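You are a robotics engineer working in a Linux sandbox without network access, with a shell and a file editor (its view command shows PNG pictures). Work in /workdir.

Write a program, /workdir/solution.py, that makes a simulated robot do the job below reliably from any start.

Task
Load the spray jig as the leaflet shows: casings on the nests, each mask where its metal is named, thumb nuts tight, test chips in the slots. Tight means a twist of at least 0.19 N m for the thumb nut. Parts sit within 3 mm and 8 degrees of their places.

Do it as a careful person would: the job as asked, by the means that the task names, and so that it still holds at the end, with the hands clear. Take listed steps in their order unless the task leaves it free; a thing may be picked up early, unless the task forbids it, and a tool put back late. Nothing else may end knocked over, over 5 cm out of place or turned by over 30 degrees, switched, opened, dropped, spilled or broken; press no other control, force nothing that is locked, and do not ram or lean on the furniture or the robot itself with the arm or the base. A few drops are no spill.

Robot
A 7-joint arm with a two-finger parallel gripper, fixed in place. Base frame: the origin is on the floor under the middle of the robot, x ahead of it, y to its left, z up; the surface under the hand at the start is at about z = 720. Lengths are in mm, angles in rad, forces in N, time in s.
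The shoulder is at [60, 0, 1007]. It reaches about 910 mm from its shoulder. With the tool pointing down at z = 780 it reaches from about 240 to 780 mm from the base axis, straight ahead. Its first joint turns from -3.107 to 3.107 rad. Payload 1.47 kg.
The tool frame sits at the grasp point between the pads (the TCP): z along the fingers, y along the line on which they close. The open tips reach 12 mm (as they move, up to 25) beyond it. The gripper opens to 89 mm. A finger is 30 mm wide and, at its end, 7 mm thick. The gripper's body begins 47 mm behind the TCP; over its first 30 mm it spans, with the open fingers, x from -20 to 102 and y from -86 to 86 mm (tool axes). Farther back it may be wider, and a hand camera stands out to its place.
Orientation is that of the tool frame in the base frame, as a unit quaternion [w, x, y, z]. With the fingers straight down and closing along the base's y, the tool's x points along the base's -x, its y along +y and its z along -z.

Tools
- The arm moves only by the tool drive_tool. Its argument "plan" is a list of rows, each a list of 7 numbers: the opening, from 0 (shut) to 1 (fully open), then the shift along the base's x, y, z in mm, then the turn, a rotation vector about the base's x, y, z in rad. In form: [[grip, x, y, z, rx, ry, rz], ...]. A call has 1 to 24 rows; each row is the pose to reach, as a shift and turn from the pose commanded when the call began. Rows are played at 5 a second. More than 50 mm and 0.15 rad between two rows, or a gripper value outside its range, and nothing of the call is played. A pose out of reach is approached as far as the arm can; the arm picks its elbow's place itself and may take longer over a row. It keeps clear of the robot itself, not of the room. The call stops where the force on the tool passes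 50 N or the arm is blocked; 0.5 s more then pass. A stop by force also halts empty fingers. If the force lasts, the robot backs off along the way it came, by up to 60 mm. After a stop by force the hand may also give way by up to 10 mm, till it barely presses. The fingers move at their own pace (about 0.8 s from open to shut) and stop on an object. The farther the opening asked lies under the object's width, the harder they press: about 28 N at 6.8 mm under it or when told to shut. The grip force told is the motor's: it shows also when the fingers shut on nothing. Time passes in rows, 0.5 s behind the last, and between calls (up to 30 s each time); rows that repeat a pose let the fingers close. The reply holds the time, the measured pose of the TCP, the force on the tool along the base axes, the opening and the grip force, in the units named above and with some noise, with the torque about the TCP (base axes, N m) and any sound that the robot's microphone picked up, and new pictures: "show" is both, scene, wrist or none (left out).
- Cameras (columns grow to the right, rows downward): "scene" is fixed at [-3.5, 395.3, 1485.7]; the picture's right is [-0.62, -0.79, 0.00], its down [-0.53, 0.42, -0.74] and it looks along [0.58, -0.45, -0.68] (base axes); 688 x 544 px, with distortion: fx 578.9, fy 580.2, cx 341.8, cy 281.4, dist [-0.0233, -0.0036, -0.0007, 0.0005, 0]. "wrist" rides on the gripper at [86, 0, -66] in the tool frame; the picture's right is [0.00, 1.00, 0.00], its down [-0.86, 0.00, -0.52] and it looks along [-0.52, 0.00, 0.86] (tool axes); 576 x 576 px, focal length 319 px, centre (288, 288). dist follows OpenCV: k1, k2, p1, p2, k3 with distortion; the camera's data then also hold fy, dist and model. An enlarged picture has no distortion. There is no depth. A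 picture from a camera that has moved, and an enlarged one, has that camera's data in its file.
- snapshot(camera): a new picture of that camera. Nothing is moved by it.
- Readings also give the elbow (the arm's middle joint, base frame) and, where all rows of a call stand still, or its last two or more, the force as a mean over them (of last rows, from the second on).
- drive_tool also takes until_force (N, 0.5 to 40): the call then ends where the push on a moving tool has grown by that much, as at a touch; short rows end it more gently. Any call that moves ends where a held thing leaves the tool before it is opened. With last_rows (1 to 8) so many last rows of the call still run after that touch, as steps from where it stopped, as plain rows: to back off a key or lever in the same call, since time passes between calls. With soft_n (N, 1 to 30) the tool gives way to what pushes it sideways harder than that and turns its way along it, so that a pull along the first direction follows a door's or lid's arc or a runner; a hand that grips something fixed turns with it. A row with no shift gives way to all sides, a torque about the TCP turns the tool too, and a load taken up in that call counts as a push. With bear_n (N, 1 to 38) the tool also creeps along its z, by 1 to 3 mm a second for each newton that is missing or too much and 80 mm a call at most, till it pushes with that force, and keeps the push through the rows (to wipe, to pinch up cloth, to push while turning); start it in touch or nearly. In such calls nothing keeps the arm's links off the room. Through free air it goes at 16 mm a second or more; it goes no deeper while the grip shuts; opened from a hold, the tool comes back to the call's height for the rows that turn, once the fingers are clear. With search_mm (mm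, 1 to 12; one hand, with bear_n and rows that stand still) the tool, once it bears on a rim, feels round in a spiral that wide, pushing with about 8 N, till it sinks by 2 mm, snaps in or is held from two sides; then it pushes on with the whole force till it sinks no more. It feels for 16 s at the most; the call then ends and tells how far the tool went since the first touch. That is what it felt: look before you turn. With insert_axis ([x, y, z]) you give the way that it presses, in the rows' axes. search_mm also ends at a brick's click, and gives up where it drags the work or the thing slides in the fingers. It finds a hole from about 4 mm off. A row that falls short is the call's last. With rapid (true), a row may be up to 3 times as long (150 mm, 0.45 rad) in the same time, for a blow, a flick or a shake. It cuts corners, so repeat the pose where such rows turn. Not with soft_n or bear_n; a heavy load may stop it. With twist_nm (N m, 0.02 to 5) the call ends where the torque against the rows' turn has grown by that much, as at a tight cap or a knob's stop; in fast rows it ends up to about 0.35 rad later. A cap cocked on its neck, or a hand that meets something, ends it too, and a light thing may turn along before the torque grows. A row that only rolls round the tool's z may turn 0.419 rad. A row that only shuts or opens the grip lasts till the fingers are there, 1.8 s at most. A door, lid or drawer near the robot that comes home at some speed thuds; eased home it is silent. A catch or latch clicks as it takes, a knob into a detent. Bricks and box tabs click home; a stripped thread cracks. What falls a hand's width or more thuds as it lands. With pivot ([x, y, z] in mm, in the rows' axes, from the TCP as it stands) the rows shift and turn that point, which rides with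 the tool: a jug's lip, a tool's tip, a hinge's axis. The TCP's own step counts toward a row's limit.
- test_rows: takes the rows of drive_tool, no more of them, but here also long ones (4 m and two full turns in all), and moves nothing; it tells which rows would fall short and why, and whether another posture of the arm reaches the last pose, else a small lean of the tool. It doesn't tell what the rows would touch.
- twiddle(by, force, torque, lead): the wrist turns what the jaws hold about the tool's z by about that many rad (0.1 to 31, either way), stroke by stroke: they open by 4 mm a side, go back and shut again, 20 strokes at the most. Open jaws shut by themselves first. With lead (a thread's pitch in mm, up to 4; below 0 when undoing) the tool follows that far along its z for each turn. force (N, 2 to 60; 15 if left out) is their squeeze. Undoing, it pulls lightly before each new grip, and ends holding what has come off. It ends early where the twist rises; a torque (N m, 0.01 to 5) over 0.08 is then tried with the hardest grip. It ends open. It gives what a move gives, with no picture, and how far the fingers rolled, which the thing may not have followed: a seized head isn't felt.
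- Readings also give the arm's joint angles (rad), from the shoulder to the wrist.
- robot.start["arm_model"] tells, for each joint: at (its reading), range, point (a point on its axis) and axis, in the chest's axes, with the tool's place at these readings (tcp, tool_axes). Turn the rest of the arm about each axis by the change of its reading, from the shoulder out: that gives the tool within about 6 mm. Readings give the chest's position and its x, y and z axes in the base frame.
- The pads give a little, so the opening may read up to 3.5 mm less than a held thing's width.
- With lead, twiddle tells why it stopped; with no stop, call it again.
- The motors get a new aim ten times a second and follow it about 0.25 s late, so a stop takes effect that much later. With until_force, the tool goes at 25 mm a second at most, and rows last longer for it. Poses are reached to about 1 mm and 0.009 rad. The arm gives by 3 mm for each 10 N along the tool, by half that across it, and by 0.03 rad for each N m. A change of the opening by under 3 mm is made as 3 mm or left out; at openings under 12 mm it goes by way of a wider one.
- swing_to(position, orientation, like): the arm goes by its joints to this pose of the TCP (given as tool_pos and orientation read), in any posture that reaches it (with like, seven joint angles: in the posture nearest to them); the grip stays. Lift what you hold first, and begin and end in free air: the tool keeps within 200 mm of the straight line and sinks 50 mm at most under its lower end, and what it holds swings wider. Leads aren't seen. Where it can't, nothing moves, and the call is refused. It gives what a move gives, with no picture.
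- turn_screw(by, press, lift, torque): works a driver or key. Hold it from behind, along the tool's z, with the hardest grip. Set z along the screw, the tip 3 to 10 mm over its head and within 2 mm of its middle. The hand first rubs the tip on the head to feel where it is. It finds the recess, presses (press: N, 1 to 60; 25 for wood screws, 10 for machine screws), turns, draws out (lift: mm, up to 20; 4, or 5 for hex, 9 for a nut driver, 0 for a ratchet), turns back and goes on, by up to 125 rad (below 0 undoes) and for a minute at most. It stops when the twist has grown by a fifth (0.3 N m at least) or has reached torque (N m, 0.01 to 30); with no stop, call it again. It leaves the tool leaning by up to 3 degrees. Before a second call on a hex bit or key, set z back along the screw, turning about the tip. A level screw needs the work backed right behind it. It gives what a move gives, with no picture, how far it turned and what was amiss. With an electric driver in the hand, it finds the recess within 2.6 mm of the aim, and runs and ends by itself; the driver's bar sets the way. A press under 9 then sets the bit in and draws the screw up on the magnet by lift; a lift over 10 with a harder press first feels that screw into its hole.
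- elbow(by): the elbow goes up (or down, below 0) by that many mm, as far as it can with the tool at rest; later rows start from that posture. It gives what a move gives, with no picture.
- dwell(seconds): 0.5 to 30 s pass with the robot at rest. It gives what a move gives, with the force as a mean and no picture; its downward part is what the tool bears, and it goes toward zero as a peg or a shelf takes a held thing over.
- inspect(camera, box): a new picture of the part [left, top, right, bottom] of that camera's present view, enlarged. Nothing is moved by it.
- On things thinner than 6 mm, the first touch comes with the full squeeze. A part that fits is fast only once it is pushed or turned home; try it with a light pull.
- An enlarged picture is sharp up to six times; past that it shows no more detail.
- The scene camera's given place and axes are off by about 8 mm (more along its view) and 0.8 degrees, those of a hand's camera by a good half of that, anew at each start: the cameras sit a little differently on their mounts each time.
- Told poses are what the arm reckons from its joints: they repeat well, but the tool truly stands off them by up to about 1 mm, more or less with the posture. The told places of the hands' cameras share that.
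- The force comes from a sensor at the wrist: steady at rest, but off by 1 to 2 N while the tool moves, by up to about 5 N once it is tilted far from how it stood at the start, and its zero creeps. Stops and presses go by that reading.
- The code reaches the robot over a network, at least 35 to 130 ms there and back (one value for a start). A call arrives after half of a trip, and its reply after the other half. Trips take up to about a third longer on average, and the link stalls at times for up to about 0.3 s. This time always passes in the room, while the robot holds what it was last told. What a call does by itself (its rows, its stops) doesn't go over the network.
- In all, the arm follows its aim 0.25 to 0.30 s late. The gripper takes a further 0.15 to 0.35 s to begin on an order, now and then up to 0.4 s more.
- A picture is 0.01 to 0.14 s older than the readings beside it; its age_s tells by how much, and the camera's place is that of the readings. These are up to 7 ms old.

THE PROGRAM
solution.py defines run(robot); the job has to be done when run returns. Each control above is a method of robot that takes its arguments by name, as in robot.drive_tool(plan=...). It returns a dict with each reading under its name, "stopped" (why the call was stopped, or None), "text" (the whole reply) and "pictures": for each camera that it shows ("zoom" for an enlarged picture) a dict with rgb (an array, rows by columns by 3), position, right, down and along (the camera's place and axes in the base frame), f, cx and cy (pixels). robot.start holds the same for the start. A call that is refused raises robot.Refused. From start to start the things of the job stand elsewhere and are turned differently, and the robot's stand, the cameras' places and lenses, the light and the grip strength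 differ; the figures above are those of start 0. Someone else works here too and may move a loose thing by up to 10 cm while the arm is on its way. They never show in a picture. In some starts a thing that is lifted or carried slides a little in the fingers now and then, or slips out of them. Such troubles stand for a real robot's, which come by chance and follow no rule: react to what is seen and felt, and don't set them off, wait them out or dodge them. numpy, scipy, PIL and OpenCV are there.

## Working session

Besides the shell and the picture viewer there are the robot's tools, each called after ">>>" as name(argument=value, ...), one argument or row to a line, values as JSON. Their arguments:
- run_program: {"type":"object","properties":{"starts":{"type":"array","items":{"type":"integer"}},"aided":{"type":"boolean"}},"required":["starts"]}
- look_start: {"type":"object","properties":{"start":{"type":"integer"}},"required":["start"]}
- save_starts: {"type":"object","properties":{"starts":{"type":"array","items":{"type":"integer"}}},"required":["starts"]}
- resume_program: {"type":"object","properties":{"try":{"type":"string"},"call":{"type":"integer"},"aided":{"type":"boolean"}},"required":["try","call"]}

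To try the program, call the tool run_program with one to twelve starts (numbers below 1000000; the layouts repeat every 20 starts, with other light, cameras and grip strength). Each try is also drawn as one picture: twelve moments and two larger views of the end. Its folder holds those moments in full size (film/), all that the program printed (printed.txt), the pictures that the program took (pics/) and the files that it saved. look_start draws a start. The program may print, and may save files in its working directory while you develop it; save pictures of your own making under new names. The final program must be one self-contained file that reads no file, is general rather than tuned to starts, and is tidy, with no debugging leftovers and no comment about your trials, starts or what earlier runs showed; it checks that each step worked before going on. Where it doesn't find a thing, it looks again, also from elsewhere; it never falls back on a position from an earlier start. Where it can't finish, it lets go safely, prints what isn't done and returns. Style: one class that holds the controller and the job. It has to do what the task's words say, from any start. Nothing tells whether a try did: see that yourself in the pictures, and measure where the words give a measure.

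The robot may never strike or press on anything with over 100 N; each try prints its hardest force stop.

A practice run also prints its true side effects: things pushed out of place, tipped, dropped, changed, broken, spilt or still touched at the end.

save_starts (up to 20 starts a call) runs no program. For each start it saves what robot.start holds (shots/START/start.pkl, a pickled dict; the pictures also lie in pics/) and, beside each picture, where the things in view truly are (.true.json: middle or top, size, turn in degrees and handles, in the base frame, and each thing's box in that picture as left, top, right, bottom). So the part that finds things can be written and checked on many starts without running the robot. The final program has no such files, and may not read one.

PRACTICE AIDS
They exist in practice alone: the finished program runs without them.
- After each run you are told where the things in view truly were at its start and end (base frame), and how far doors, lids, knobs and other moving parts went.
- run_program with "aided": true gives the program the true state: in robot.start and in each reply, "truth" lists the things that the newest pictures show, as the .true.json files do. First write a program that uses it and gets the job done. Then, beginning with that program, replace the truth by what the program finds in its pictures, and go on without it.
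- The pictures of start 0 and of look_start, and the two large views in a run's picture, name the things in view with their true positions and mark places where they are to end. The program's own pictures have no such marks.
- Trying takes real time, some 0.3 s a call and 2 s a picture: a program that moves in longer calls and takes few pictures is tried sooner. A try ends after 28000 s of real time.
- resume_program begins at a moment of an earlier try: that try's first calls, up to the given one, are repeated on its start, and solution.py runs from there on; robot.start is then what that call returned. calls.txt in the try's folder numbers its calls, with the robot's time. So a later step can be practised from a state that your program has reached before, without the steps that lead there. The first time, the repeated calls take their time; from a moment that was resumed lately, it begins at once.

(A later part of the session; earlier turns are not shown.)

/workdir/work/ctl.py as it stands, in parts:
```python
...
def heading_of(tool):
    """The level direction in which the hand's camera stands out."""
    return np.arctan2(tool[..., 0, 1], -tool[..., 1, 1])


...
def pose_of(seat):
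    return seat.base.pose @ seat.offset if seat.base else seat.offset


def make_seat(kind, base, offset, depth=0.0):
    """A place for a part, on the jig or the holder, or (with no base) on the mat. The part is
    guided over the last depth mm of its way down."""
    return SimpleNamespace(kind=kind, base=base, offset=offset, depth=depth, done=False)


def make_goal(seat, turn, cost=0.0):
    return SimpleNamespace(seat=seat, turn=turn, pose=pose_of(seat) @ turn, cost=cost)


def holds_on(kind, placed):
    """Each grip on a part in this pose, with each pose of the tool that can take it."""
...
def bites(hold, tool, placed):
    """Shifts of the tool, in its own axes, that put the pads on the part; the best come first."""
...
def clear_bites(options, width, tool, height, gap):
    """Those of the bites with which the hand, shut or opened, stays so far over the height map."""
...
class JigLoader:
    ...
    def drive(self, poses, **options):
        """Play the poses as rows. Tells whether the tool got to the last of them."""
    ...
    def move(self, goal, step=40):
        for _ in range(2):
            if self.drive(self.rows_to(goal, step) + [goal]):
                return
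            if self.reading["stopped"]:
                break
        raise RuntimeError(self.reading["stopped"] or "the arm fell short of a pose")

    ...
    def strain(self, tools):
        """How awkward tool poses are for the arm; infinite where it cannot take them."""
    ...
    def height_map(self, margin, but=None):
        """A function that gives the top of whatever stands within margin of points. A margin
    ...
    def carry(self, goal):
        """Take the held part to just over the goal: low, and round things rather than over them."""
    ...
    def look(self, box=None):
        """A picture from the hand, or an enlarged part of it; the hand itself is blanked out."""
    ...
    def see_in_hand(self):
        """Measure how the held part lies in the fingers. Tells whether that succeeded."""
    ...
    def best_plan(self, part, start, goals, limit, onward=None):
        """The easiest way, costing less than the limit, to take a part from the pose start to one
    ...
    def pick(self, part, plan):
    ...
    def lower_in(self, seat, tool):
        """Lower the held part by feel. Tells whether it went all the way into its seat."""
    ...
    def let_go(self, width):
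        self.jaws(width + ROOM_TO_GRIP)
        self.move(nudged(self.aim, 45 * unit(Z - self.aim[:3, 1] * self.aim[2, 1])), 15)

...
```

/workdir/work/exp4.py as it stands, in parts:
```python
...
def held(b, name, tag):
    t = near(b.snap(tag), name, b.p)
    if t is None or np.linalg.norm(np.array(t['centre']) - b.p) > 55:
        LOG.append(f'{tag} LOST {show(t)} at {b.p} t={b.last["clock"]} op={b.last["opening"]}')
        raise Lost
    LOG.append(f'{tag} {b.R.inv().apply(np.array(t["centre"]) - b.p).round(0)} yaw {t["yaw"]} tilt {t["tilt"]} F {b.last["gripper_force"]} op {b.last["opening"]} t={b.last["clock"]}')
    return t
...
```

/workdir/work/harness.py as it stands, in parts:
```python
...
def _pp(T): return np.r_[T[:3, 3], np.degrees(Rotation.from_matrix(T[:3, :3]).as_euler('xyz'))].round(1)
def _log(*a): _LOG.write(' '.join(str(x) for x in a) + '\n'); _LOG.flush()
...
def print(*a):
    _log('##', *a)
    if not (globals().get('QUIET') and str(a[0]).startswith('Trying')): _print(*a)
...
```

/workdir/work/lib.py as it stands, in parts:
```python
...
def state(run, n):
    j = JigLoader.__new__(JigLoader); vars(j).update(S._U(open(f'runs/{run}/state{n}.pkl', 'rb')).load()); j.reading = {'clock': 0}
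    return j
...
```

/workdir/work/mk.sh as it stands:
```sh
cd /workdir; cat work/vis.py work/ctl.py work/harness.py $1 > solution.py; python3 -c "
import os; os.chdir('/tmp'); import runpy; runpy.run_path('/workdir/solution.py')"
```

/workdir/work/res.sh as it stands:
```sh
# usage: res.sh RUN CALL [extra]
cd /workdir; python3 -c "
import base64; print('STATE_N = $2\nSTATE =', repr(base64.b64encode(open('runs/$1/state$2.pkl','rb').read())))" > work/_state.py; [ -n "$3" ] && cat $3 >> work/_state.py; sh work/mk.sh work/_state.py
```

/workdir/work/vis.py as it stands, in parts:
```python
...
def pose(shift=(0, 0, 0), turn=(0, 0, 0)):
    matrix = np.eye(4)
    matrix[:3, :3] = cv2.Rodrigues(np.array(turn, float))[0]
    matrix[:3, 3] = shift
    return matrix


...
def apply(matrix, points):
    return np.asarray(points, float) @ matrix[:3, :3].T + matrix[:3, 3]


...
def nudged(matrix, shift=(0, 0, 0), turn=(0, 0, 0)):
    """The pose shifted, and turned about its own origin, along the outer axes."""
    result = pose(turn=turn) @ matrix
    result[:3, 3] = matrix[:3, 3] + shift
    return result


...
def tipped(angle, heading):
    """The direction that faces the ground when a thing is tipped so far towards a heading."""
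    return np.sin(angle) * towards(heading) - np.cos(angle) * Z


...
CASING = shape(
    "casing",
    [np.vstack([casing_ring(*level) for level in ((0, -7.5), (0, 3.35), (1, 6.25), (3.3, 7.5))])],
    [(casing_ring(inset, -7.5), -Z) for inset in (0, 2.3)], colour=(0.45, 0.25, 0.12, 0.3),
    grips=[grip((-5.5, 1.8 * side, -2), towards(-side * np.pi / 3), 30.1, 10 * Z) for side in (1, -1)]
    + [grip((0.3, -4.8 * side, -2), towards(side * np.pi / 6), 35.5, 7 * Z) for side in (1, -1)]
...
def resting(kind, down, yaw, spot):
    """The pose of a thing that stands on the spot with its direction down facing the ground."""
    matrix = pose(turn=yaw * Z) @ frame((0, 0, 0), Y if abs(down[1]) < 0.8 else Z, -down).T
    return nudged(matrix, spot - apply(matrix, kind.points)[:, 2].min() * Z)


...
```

```bash
cd /workdir && for s in 116 117; do echo "== $s"; grep -E "^@|plan|identify|laid|FORCED|##|lower_in|push" runs/030_start$s/log.txt | cut -c1-230 | head -40; done; cat work/ed.py work/lib.py | head -70
```

```text
== 116
96/37 identify casing [585. 218. 738.] [584.1 220.6 735.7  -1.2   0.9 176. ] [1.   0.99 0.75 0.72 0.66]
96/37 laid_to_rest [584.1 220.6 735.3  -0.    0.  176.1] [0.99 1.  ]
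@ 37 transfer
96/37 plan casing [653.9 220.7 735.3   0.    0.  172.4] -> [ 601.9  -19.1  749.8    0.     0.  -180. ] c -0.4 30.1 [-5.5  1.8 -2. ] in [-3.9 -4.3 19.6] head/lean [(0.39, -0.0), (0.52, -0.0)]
FORCED casing [ 634.9 -178.   785.6   -1.9    2.8  141.7]
## Trying again: forced drop
@ 49 recover
137/58 identify casing [ 635. -178.  738.] [ 656.1 -147.   745.7  179.7   -0.  -159.5] [0.96 0.94 0.83 0.69 0.67 0.63]
137/58 laid_to_rest [ 656.1 -147.   745.4  180.    -0.  -159.4] [0.96 0.96]
@ 58 transfer
158/63 push_clear [ 581.7 -147.6  745.4  180.    -0.  -159.4] [ 583.9 -147.   763.7 -179.8    0.     0. ]
## Trying again: the casing had to be pushed clear to be gripped
@ 63 recover
174/72 identify casing [ 582. -148.  738.] [ 548.  -146.6  740.4  179.9   21.8  179.7] [0.97 0.92 0.81 0.69]
174/72 laid_to_rest [ 548.  -146.6  740.4  179.9   21.8  179.7] []
@ 74 transfer
193/79 push_clear [ 528.6 -146.6  739.9  179.9   21.8  179.7] [ 559.  -146.4  763.4 -179.8   -0.1   -0.1]
## Trying again: the casing had to be pushed clear to be gripped
@ 79 recover
208/88 identify casing [ 529. -147.  738.] [ 523.  -146.1  735.4  179.8   -1.6  179.9] [0.95 0.89 0.88 0.82 0.81 0.77]
208/88 laid_to_rest [ 523.1 -146.1  735.3  180.    -0.   179.9] [0.95 0.95]
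@ 90 transfer
228/94 push_clear [ 511.6 -158.2  735.2  180.    -0.   179.9] [ 529.9 -139.4  759.5  179.9   -0.1  -44.8]
## Trying again: the casing had to be pushed clear to be gripped
@ 94 recover
242/103 identify casing [ 512. -158.  738.] [ 510.7 -164.   735.6 -179.    -1.  -179. ] [0.95 0.89 0.83 0.82 0.81 0.64]
242/103 laid_to_rest [ 510.8 -163.9  735.3 -180.    -0.  -179.1] [0.95 0.95]
@ 105 transfer
262/109 push_clear [ 495.2 -170.2  735.9 -180.    -0.  -179.1] [ 519.4 -160.3  759.1  180.    -0.2  -67.3]
## Trying again: the casing had to be pushed clear to be gripped
@ 109 recover
276/118 identify casing [ 495. -170.  738.] [ 491.7 -172.8  735.9  179.4   -0.6 -173.4] [0.97 0.87 0.83 0.81 0.72 0.71]
276/118 laid_to_rest [ 491.6 -172.9  735.3  180.    -0.  -173.4] [0.97 0.97]
@ 120 transfer
285/120 plan casing [ 491.6 -172.9  735.3  180.    -0.  -173.4] -> [ 495.2 -177.9  745.5    0.   -88.2 -150. ] c 6.8 32 [-8.5  0.  -2. ] in [-0.3 -0.  23.7] head/lean [(-3.03, -0.32), (0.52, 1.28)]
## Trying again: stopped in row 2: the arm was blocked; the commanded pose is now the measured one
@ 135 recover
342/151 identify casing [ 536. -221.  738.] [ 550.8 -215.5  741.1 -179.8  -25.8   19.3] [0.98 0.91 0.9  0.83 0.8  0.79]
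342/151 laid_to_rest [ 550.8 -215.5  741.1 -179.8  -25.8   19.3] []
@ 153 transfer
== 117
@ 27 transfer
46/27 plan casing [653.3 220.1 734.    0.    0.  172. ] -> [601.1 -19.6 748.5   0.    0.  179.8] c -0.4 30.1 [-5.5  1.8 -2. ] in [-3.9 -4.3 19.6] head/lean [(0.38, -0.0), (0.52, -0.0)]
FORCED casing [ 656.5 -116.6  785.2   -2.9    4.7  131.7]
## Trying again: forced drop
@ 39 recover
91/48 identify casing [ 657. -117.  736.] [ 667.7 -104.3  755.1   18.7  -19.4  129.4] [1.   0.72 0.71 0.7  0.66 0.61]
91/48 laid_to_rest [ 667.7 -104.3  755.1   18.7  -19.4  129.4] []
@ 48 transfer
91/48 plan casing [ 667.7 -104.3  755.1   18.7  -19.4  129.4] -> [601.5 -19.6 748.2   0.    0.  179.7] c 0.7 30.1 [-5.5  1.8 -2. ] in [-3.3 -4.3 19.8] head/lean [(-0.28, -0.24), (0.52, 0.22)]
122/64 lower_in True [ 0.28 -0.26  1.98] [0.0, 0.3, 1.0]
@ 69 transfer
127/69 plan casing [583.3 220.4 734.    0.    0.  175.6] -> [ 600.9 -104.6  748.     0.     0.   179.8] c -0.5 30.1 [-5.5 -1.8 -2. ] in [-3.9  4.3 19.6] head/lean [(-0.6, -0.0), (-0.53, -0.0)]
FORCED casing [ 582.7 -117.   784.1    4.7    6.5 -135.6]
## Trying again: forced drop
@ 81 recover
165/90 identify casing [ 583. -117.  736.] [ 549.4 -101.7  734.8 -179.5    1.4  -66.1] [0.96 0.95 0.92 0.91 0.86 0.76]
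165/90 laid_to_rest [ 549.1 -101.8  734.  -180.     0.   -66. ] [0.95 0.96]
@ 92 transfer
187/97 push_clear [ 548.9  -85.9  734.1 -180.     0.   -66. ] [ 548.9 -115.7  753.7 -179.9    0.1  -90.2]
## Trying again: the casing had to be pushed clear to be gripped
@ 97 recover
201/106 identify casing [549. -86. 736.] [546.3 -86.2 734.3 177.5   2.8 -40.9] [0.94 0.9  0.89 0.87 0.86 0.7 ]
201/106 laid_to_rest [546.6 -86.2 734.  180.    0.  -40.7] [0.93 0.94]
@ 108 transfer
222/113 push_clear [552.5 -71.6 733.6 180.    0.  -40.7] [ 542.5  -96.2  752.  -179.9   -0.1   67.4]
## Trying again: the casing had to be pushed clear to be gripped
@ 113 recover
240/122 identify casing [553. -72. 736.] [ 550.1  -68.4  734.7 -179.2    1.3  -59.6] [0.93 0.9  0.89 0.86 0.85 0.84]
240/122 laid_to_rest [ 550.   -68.5  734.  -180.     0.   -59.5] [0.93 0.93]
@ 124 transfer
259/128 push_clear [ 549.9  -61.2  733.9 -180.     0.   -59.5] [549.6 -98.1 753.6 179.8   0.   90. ]
## Trying again: the casing had to be pushed clear to be gripped
@ 128 recover
278/138 identify casing [550. -61. 736.] [548.9 -63.7 734.9 179.    1.3 -53.9] [0.93 0.87 0.83 0.81 0.68 0.66]
278/138 laid_to_rest [549.  -63.7 734.  180.    0.  -53.9] [0.92 0.93]
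@ 140 transfer
298/144 push_clear [548.8 -47.6 734.  180.    0.  -53.9] [ 549.   -76.6  753.5 -179.8   -0.1  -90.2]
## Trying again: the casing had to be pushed clear to be gripped
@ 144 recover
313/153 identify casing [549. -48. 736.] [ 545.1  -48.1  735.3 -179.8    2.7  -29.9] [0.9  0.85 0.84 0.82 0.81 0.8 ]
class F:
    def __init__(s, p): s.p = p; s.t = open(p).read()
    def sub(s, a, b):
        assert s.t.count(a) == 1, (s.t.count(a), a); s.t = s.t.replace(a, b)
    def between(s, a, b, new):
        assert s.t.count(a) == 1, (s.t.count(a), a); i = s.t.index(a); j = s.t.index(b, i + len(a)); s.t = s.t[:i] + new + s.t[j:]
    def save(s): open(s.p, 'w').write(s.t)
import os, sys, pickle, glob, time, importlib.util, numpy as np, cv2
os.system('cd /workdir; cat work/vis.py work/ctl.py work/harness.py > /tmp/sol_dev.py')
os.chdir('/tmp'); sys.path.insert(0, '/tmp'); import sol_dev as S; os.chdir('/workdir')
from sol_dev import *
import builtins; print = builtins.print
S._R = SimpleNamespace(n=0)
def state(run, n):
    j = JigLoader.__new__(JigLoader); vars(j).update(S._U(open(f'runs/{run}/state{n}.pkl', 'rb')).load()); j.reading = {'clock': 0}
    return j
def metas(run):
    d = 'runs/' + run; meta, fits = pickle.load(open(f'{d}/meta.pkl', 'rb'))
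    fs = sorted(glob.glob(d + '/pics/*.png'), key=lambda f: int(os.path.basename(f).split('_')[0]))[2:]
    for m, f in zip(meta, fs[-len(meta):]): m['file'] = f
    return {m['n']: m for m in meta}
def getview(m):
    rgb = cv2.imread(m['file'])[:, :, ::-1]
    v = make_view(dict(rgb=rgb, f=m['f'], cx=m['centre'][0] + .5, cy=m['centre'][1] + .5), m['camera']); v.tool = m['tool']
    return without(v, [apply(m['tool'], s) for s in hand_solids(m['opening'] - 2)])
pp = S._pp; K = S._KINDS
```

```bash
cd /workdir && cp work/vis.py work/vis_030.py && cp work/ctl.py work/ctl_030.py && cat > work/h_piv.py <<'EOF'
ANGLE = 1.85; END = 0.45; PRESS = 2.0
def HOOK(j):
    def work():
        part = next(p for p in j.parts if p.inspected)
        goals = [make_goal(make_seat(CASING, None, resting(CASING, tipped(ANGLE, 0), yaw, np.array([x, y, j.level]))), np.eye(4)) for x, y in ((505, -150), (600, 120), (520, 100)) for yaw in np.arange(12) * np.pi / 6]
        plan = j.best_plan(part, part.pose, goals, np.inf)
        _log(_pp(plan.goal.pose), plan.cost, plan.width, plan.inside[:3, 3].round(1), [(round(float(heading_of(T)), 2), round(float(np.arcsin(T[2, 0])), 2)) for T in (part.pose @ inv(plan.inside), plan.goal.pose @ inv(plan.inside))])
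        j.pick(part, plan); held = j.held; seat = plan.goal.seat
        j.carry(pose_of(seat) @ inv(held.inside)); j.see_in_hand()
        tool = pose_of(seat) @ inv(held.inside)
        j.move(nudged(tool, 6 * Z), 12); j.lower_in(seat, tool); _log(j.reading['joint angles'])
        placed = j.tool @ held.inside; axis = placed[:3, 1]; start = j.aim; c0 = apply(placed, held.centre)
        for k in range(14):
            pts = apply(placed, CASING.points); low = pts[pts[:, 2].argmin()]
            placed = pose(low) @ pose(turn=-0.1 * axis) @ pose(-low) @ placed
            placed[2, 3] += low[2] - apply(placed, CASING.points)[:, 2].min()
            j.drive([nudged(start, apply(placed, held.centre) - c0 - PRESS * Z)] * 3)
            _log(k, round(np.arccos(placed[2, 2]), 2), _pp(j.tool), j.reading['contact_force'], j.reading['ft_torque'], j.reading['opening'])
            if k % 3 == 1: j.robot.inspect(camera='wrist', box=[188, 150, 388, 350])
        j.held = None; j.let_go(held.width); j.look()
    j.work = work
EOF
sh work/res.sh 030_start116 120 work/h_piv.py
```

```text
(no output)
```

>>> resume_program(
  try="030_start116",
  call=120,
)

```text
start 116: the program ran to its end; ended at 290 s after 4 calls; force stops 0; side effects: none; picture: runs/031_start116/film.png
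truly, at the start (base frame, mm): white casing middle [725.0, 290.0, 735.0], turned -82.0 degrees; white casing middle [725.0, 220.0, 735.0], turned -100.0 degrees; white casing middle [655.0, 290.0, 735.0], turned -87.0 degrees; white casing middle [655.0, 220.0, 735.0], turned 82.0 degrees; white casing middle [585.0, 290.0, 735.0], turned 95.0 degrees; white casing middle [585.0, 220.0, 735.0], turned 86.0 degrees; brass spray mask middle [665.0, -402.0, 739.0], turned -88.0 degrees; steel spray mask middle [665.0, -487.0, 739.0], turned -92.0 degrees; copper spray mask middle [665.0, -317.0, 739.0], turned -89.0 degrees; test chip middle [510.0, 280.0, 751.0], turned -90.0 degrees; test chip middle [510.0, 230.0, 751.0], turned -90.0 degrees; thumb nut middle [540.0, -315.0, 736.0], turned -90.0 degrees; thumb nut middle [540.0, -377.0, 736.0], turned -90.0 degrees; thumb nut middle [540.0, -439.0, 736.0], turned -90.0 degrees; spray jig middle [625.0, -105.0, 747.0], turned -90.0 degrees; spray jig board middle [625.0, -95.0, 733.0], turned -90.0 degrees
truly, at the end (base frame, mm): white casing middle [725.0, 290.0, 735.0], turned -82.0 degrees; white casing middle [725.0, 220.0, 735.0], turned -100.0 degrees; white casing middle [655.0, 290.0, 735.0], turned -87.0 degrees; white casing middle [492.0, -174.0, 735.0], turned -83.0 degrees; white casing middle [585.0, 290.0, 735.0], turned 95.0 degrees; white casing middle [585.0, 220.0, 735.0], turned 86.0 degrees; brass spray mask middle [665.0, -402.0, 739.0], turned -88.0 degrees; steel spray mask middle [665.0, -487.0, 739.0], turned -92.0 degrees; copper spray mask middle [665.0, -317.0, 739.0], turned -89.0 degrees; test chip middle [510.0, 280.0, 751.0], turned -90.0 degrees; test chip middle [510.0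, 230.0, 751.0], turned -90.0 degrees; thumb nut middle [540.0, -315.0, 736.0], turned -90.0 degrees; thumb nut middle [540.0, -377.0, 736.0], turned -90.0 degrees; thumb nut middle [540.0, -439.0, 736.0], turned -90.0 degrees; spray jig middle [625.0, -105.0, 747.0], turned -90.0 degrees; spray jig board middle [625.0, -95.0, 733.0], turned -90.0 degrees
Giving up: 'NoneType' object has no attribute 'goal'
Not done: casing, casing, casing, casing, casing, casing
```

```bash
cd /workdir/work && cat > t16.py <<'EOF'
from lib import *
j = state('030_start116', 120)
part = next(p for p in j.parts if p.inspected)
h = j.height_map(2, but=part)
for hold, tool in holds_on(CASING, part.pose):
    if hold.width == 32:
        b = clear_bites(bites(hold, tool, part.pose), hold.width, tool, h, 1.7)
        if b: print(round(float(heading_of(tool)), 2), round(np.arcsin(tool[2, 0]), 2), j.strain(tool).round(2), len(b), b[0].shift, round(b[0].cost, 2))
EOF
python3 t16.py
```

```text
-0.07 -0.56 2.23 1 [-12.     0.   -25.51] 2.24
-0.07 -0.48 1.23 8 [-12.     0.   -22.51] 1.4
-0.07 -0.4 0.58 10 [-12.     0.   -22.51] 1.4
-0.07 -0.32 0.45 15 [-12.     0.   -21.51] 1.19
-0.07 -0.24 0.32 17 [-12.     0.   -21.51] 1.19
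-0.07 -0.16 0.21 25 [-12.     0.   -21.51] 1.19
-0.07 -0.08 0.12 37 [ -6.     0.   -21.51] 1.01
-0.07 -0.0 0.03 45 [  0.     0.   -21.51] 0.83
-0.07 0.08 0.12 37 [  6.     0.   -21.51] 1.01
-0.07 0.16 0.22 25 [ 12.     0.   -21.51] 1.19
-0.07 0.24 0.34 17 [ 12.     0.   -21.51] 1.19
-0.07 0.32 0.46 15 [ 12.     0.   -21.51] 1.19
-0.07 0.4 0.6 10 [ 12.     0.   -22.51] 1.4
-0.07 0.48 0.76 8 [ 12.     0.   -22.51] 1.4
-0.07 0.56 1.56 6 [ 12.     0.   -22.51] 1.4
-0.07 0.64 2.47 6 [ 12.     0.   -22.51] 1.3
-0.07 0.72 3.31 5 [ 12.     0.   -22.51] 1.3
-0.07 0.8 4.09 5 [ 12.     0.   -22.51] 1.19
-0.07 0.88 4.82 4 [ 12.     0.   -22.51] 1.19
-0.07 0.96 5.48 3 [ 12.     0.   -22.51] 1.08
3.07 -0.48 2.2 6 [-12.     0.   -23.51] 1.72
3.07 -0.4 1.57 10 [-12.     0.   -22.51] 1.4
3.07 -0.32 inf 15 [-12.     0.   -21.51] 1.19
3.07 -0.24 inf 17 [-12.     0.   -21.51] 1.19
3.07 -0.16 inf 25 [-12.     0.   -21.51] 1.19
3.07 -0.08 inf 37 [ -6.     0.   -21.51] 1.01
3.07 -0.0 inf 45 [  0.     0.   -21.51] 0.83
3.07 0.08 inf 37 [  6.     0.   -21.51] 1.01
3.07 0.16 inf 25 [ 12.     0.   -21.51] 1.19
3.07 0.24 inf 17 [ 12.     0.   -21.51] 1.19
3.07 0.32 inf 15 [ 12.     0.   -21.51] 1.19
3.07 0.4 inf 10 [ 12.     0.   -22.51] 1.4
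3.07 0.48 inf 8 [ 12.     0.   -22.51] 1.4
3.07 0.56 inf 6 [ 12.     0.   -22.51] 1.4
3.07 0.64 inf 6 [ 12.     0.   -22.51] 1.3
3.07 0.72 inf 5 [ 12.     0.   -22.51] 1.3
3.07 0.8 inf 5 [ 12.     0.   -22.51] 1.19
3.07 0.88 inf 4 [ 12.     0.   -22.51] 1.19
3.07 0.96 inf 3 [ 12.     0.   -22.51] 1.08
3.07 1.04 inf 3 [ 12.     0.   -22.51] 1.08
```

```bash
cd /workdir && sed -i 's/if p.inspected)/if p.pose[2, 2] < 0)/' work/h_piv.py && sh work/res.sh 030_start116 120 work/h_piv.py
```

```text
(no output)
```

>>> resume_program(
  try="030_start116",
  call=120,
)

```text
start 116: the program ran to its end; ended at 340 s after 47 calls; force stops 0; side effects: none; picture: runs/032_start116/film.png
truly, at the start (base frame, mm): white casing middle [725.0, 290.0, 735.0], turned -82.0 degrees; white casing middle [725.0, 220.0, 735.0], turned -100.0 degrees; white casing middle [655.0, 290.0, 735.0], turned -87.0 degrees; white casing middle [655.0, 220.0, 735.0], turned 82.0 degrees; white casing middle [585.0, 290.0, 735.0], turned 95.0 degrees; white casing middle [585.0, 220.0, 735.0], turned 86.0 degrees; brass spray mask middle [665.0, -402.0, 739.0], turned -88.0 degrees; steel spray mask middle [665.0, -487.0, 739.0], turned -92.0 degrees; copper spray mask middle [665.0, -317.0, 739.0], turned -89.0 degrees; test chip middle [510.0, 280.0, 751.0], turned -90.0 degrees; test chip middle [510.0, 230.0, 751.0], turned -90.0 degrees; thumb nut middle [540.0, -315.0, 736.0], turned -90.0 degrees; thumb nut middle [540.0, -377.0, 736.0], turned -90.0 degrees; thumb nut middle [540.0, -439.0, 736.0], turned -90.0 degrees; spray jig middle [625.0, -105.0, 747.0], turned -90.0 degrees; spray jig board middle [625.0, -95.0, 733.0], turned -90.0 degrees
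truly, at the end (base frame, mm): white casing middle [725.0, 290.0, 735.0], turned -82.0 degrees; white casing middle [725.0, 220.0, 735.0], turned -100.0 degrees; white casing middle [655.0, 290.0, 735.0], turned -87.0 degrees; white casing middle [566.0, 138.0, 735.0], turned -140.0 degrees; white casing middle [585.0, 290.0, 735.0], turned 95.0 degrees; white casing middle [585.0, 220.0, 735.0], turned 86.0 degrees; brass spray mask middle [665.0, -402.0, 739.0], turned -88.0 degrees; steel spray mask middle [665.0, -487.0, 739.0], turned -92.0 degrees; copper spray mask middle [665.0, -317.0, 739.0], turned -89.0 degrees; test chip middle [510.0, 280.0, 751.0], turned -90.0 degrees; test chip middle [510.0, 230.0, 751.0], turned -90.0 degrees; thumb nut middle [540.0, -315.0, 736.0], turned -90.0 degrees; thumb nut middle [540.0, -377.0, 736.0], turned -90.0 degrees; thumb nut middle [540.0, -439.0, 736.0], turned -90.0 degrees; spray jig middle [625.0, -105.0, 747.0], turned -90.0 degrees; spray jig board middle [625.0, -95.0, 733.0], turned -90.0 degrees
Not done: casing, casing, casing, casing, casing, casing
```

```bash
cd /workdir && cat runs/032_start116/log.txt | cut -c1-220; ls runs/032_start116/pics | tail
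```

```text
[ 600.   120.   745.5 -180.    74.   150. ] 3.3056455321583873 32 [-1.1  0.  25.7] [(0.12, -0.4), (-0.52, 0.89)]
288/123 see_again [-0.44  0.16  0.   -0.    0.   -0.17] [0.99 0.99]
296/128 pick op 31.6 19.3 err [-0.16  0.    0.25  0.1  -0.05 -0.03]
306/136 see_in_hand [ 0.32  0.   -1.28  0.53 -0.36 -0.13] [0.95 0.95 0.95 0.95 0.54]
309/139 feel_to [-0.22 -0.19  3.03] [-0.8, 0.7, 1.1]
309/139 lower_in True [-0.22 -0.19  0.53] [-0.8, 0.7, 1.1]
[1.539, 1.086, -1.086, 2.339, -0.094, -0.093, 1.525]
0 1.75 [582.9 129.9 762.  179.8 -52.1 -30.8] [1.7, -0.8, 3.7] [-0.06, -0.08, 0.0] 31.6
1 1.65 [ 580.3  131.6  762.  -179.8  -52.   -30.5] [1.1, -0.6, 5.6] [-0.1, -0.08, -0.02] 31.6
2 1.55 [577.2 133.6 761.8 179.9 -51.9 -30.5] [1.1, 0.0, 4.8] [-0.07, -0.11, 0.0] 31.6
3 1.45 [575.  134.7 761.5 179.9 -52.  -30.5] [2.1, -0.8, 5.0] [-0.05, -0.1, 0.01] 31.6
4 1.35 [573.5 135.4 761.7 179.8 -51.4 -30.5] [2.2, -0.8, 5.2] [-0.09, -0.13, 0.01] 31.6
5 1.25 [571.6 136.4 761.7 179.9 -51.6 -30.7] [2.8, -1.2, 6.6] [-0.08, -0.16, 0.01] 31.6
6 1.15 [568.9 137.8 761.8 179.9 -51.7 -30.6] [2.7, -1.0, 8.8] [-0.11, -0.2, 0.04] 31.6
7 1.05 [566.5 138.9 762.  180.  -51.9 -30.7] [3.0, -1.5, 10.5] [-0.15, -0.21, 0.0] 31.6
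8 0.95 [ 564.7  140.1  761.7 -179.9  -52.2  -30.8] [2.6, -1.5, 13.9] [-0.19, -0.29, 0.01] 31.6
9 0.85 [ 560.8  145.1  759.2 -179.9  -51.8  -30.5] [-0.9, 1.2, 14.4] [-0.16, -0.24, 0.04] 31.6
10 0.75 [559.  147.7 757.5 179.8 -51.8 -30.1] [-0.2, 2.7, 15.0] [-0.19, -0.3, 0.07] 31.3
11 0.65 [557.1 147.7 755.1 179.9 -51.6 -30.1] [-1.6, 3.2, 15.1] [-0.07, -0.26, 0.09] 31.3
12 0.55 [ 557.1  147.7  755.  -179.9  -51.7  -30.5] [1.6, 2.5, 18.2] [-0.16, -0.34, 0.17] 31.3
326/157 drive SHORT [ 2.6   1.32  5.15  0.17 -0.37  0.28] [1.644, 1.103, -1.08, 2.386, -0.052, -0.072, 1.562] [2.0, 1.9, 21.8] clock: 326.1 | tool_pos: [557.0, 147.7, 755.0] | orientation: [0.114, 0.868, -0.236, 0.422] |
13 0.45 [ 557.   147.7  755.  -179.9  -51.8  -30.5] [2.0, 1.9, 21.8] [-0.21, -0.31, 0.2] 31.3
330/160 drive SHORT [ -4.85  -3.16 -12.3   -0.07   1.47  -0.06] [1.693, 0.993, -1.157, 2.429, -0.079, -0.017, 1.487] [-0.2, 0.3, 0.3] clock: 329.5 | tool_pos: [552.1, 144.5, 787.7] | orientation: [0.118, 0.873, -0.235, 0
339/166 swing [2.056, 0.731, -1.653, 2.414, -0.171, 0.298, 1.257] -> [-0.257, -0.047, 0.052, 2.21, 0.106, 0.684, -0.278]
## Not done: casing, casing, casing, casing, casing, casing
cpu 1
176_zoom.json
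176_zoom.png
181_zoom.json
181_zoom.png
185_zoom.json
185_zoom.png
189_zoom.json
189_zoom.png
193_wrist.json
193_wrist.png
```

```bash
cd /workdir/runs/032_start116/pics && ls | tail -20 && python3 -c "
import cv2, glob, numpy as np
fs = sorted(glob.glob('*.png'))[-7:]
ims = [cv2.resize(cv2.imread(f), (400, 400)) for f in fs]; ims += [ims[0]*0]
cv2.imwrite('/workdir/work/v.png', np.vstack([np.hstack(ims[:4]), np.hstack(ims[4:8])]))"
```

```text
149_wrist.json
149_wrist.png
150_wrist.json
150_wrist.png
152_wrist.json
152_wrist.png
166_zoom.json
166_zoom.png
172_zoom.json
172_zoom.png
176_zoom.json
176_zoom.png
181_zoom.json
181_zoom.png
185_zoom.json
185_zoom.png
189_zoom.json
189_zoom.png
193_wrist.json
193_wrist.png
```

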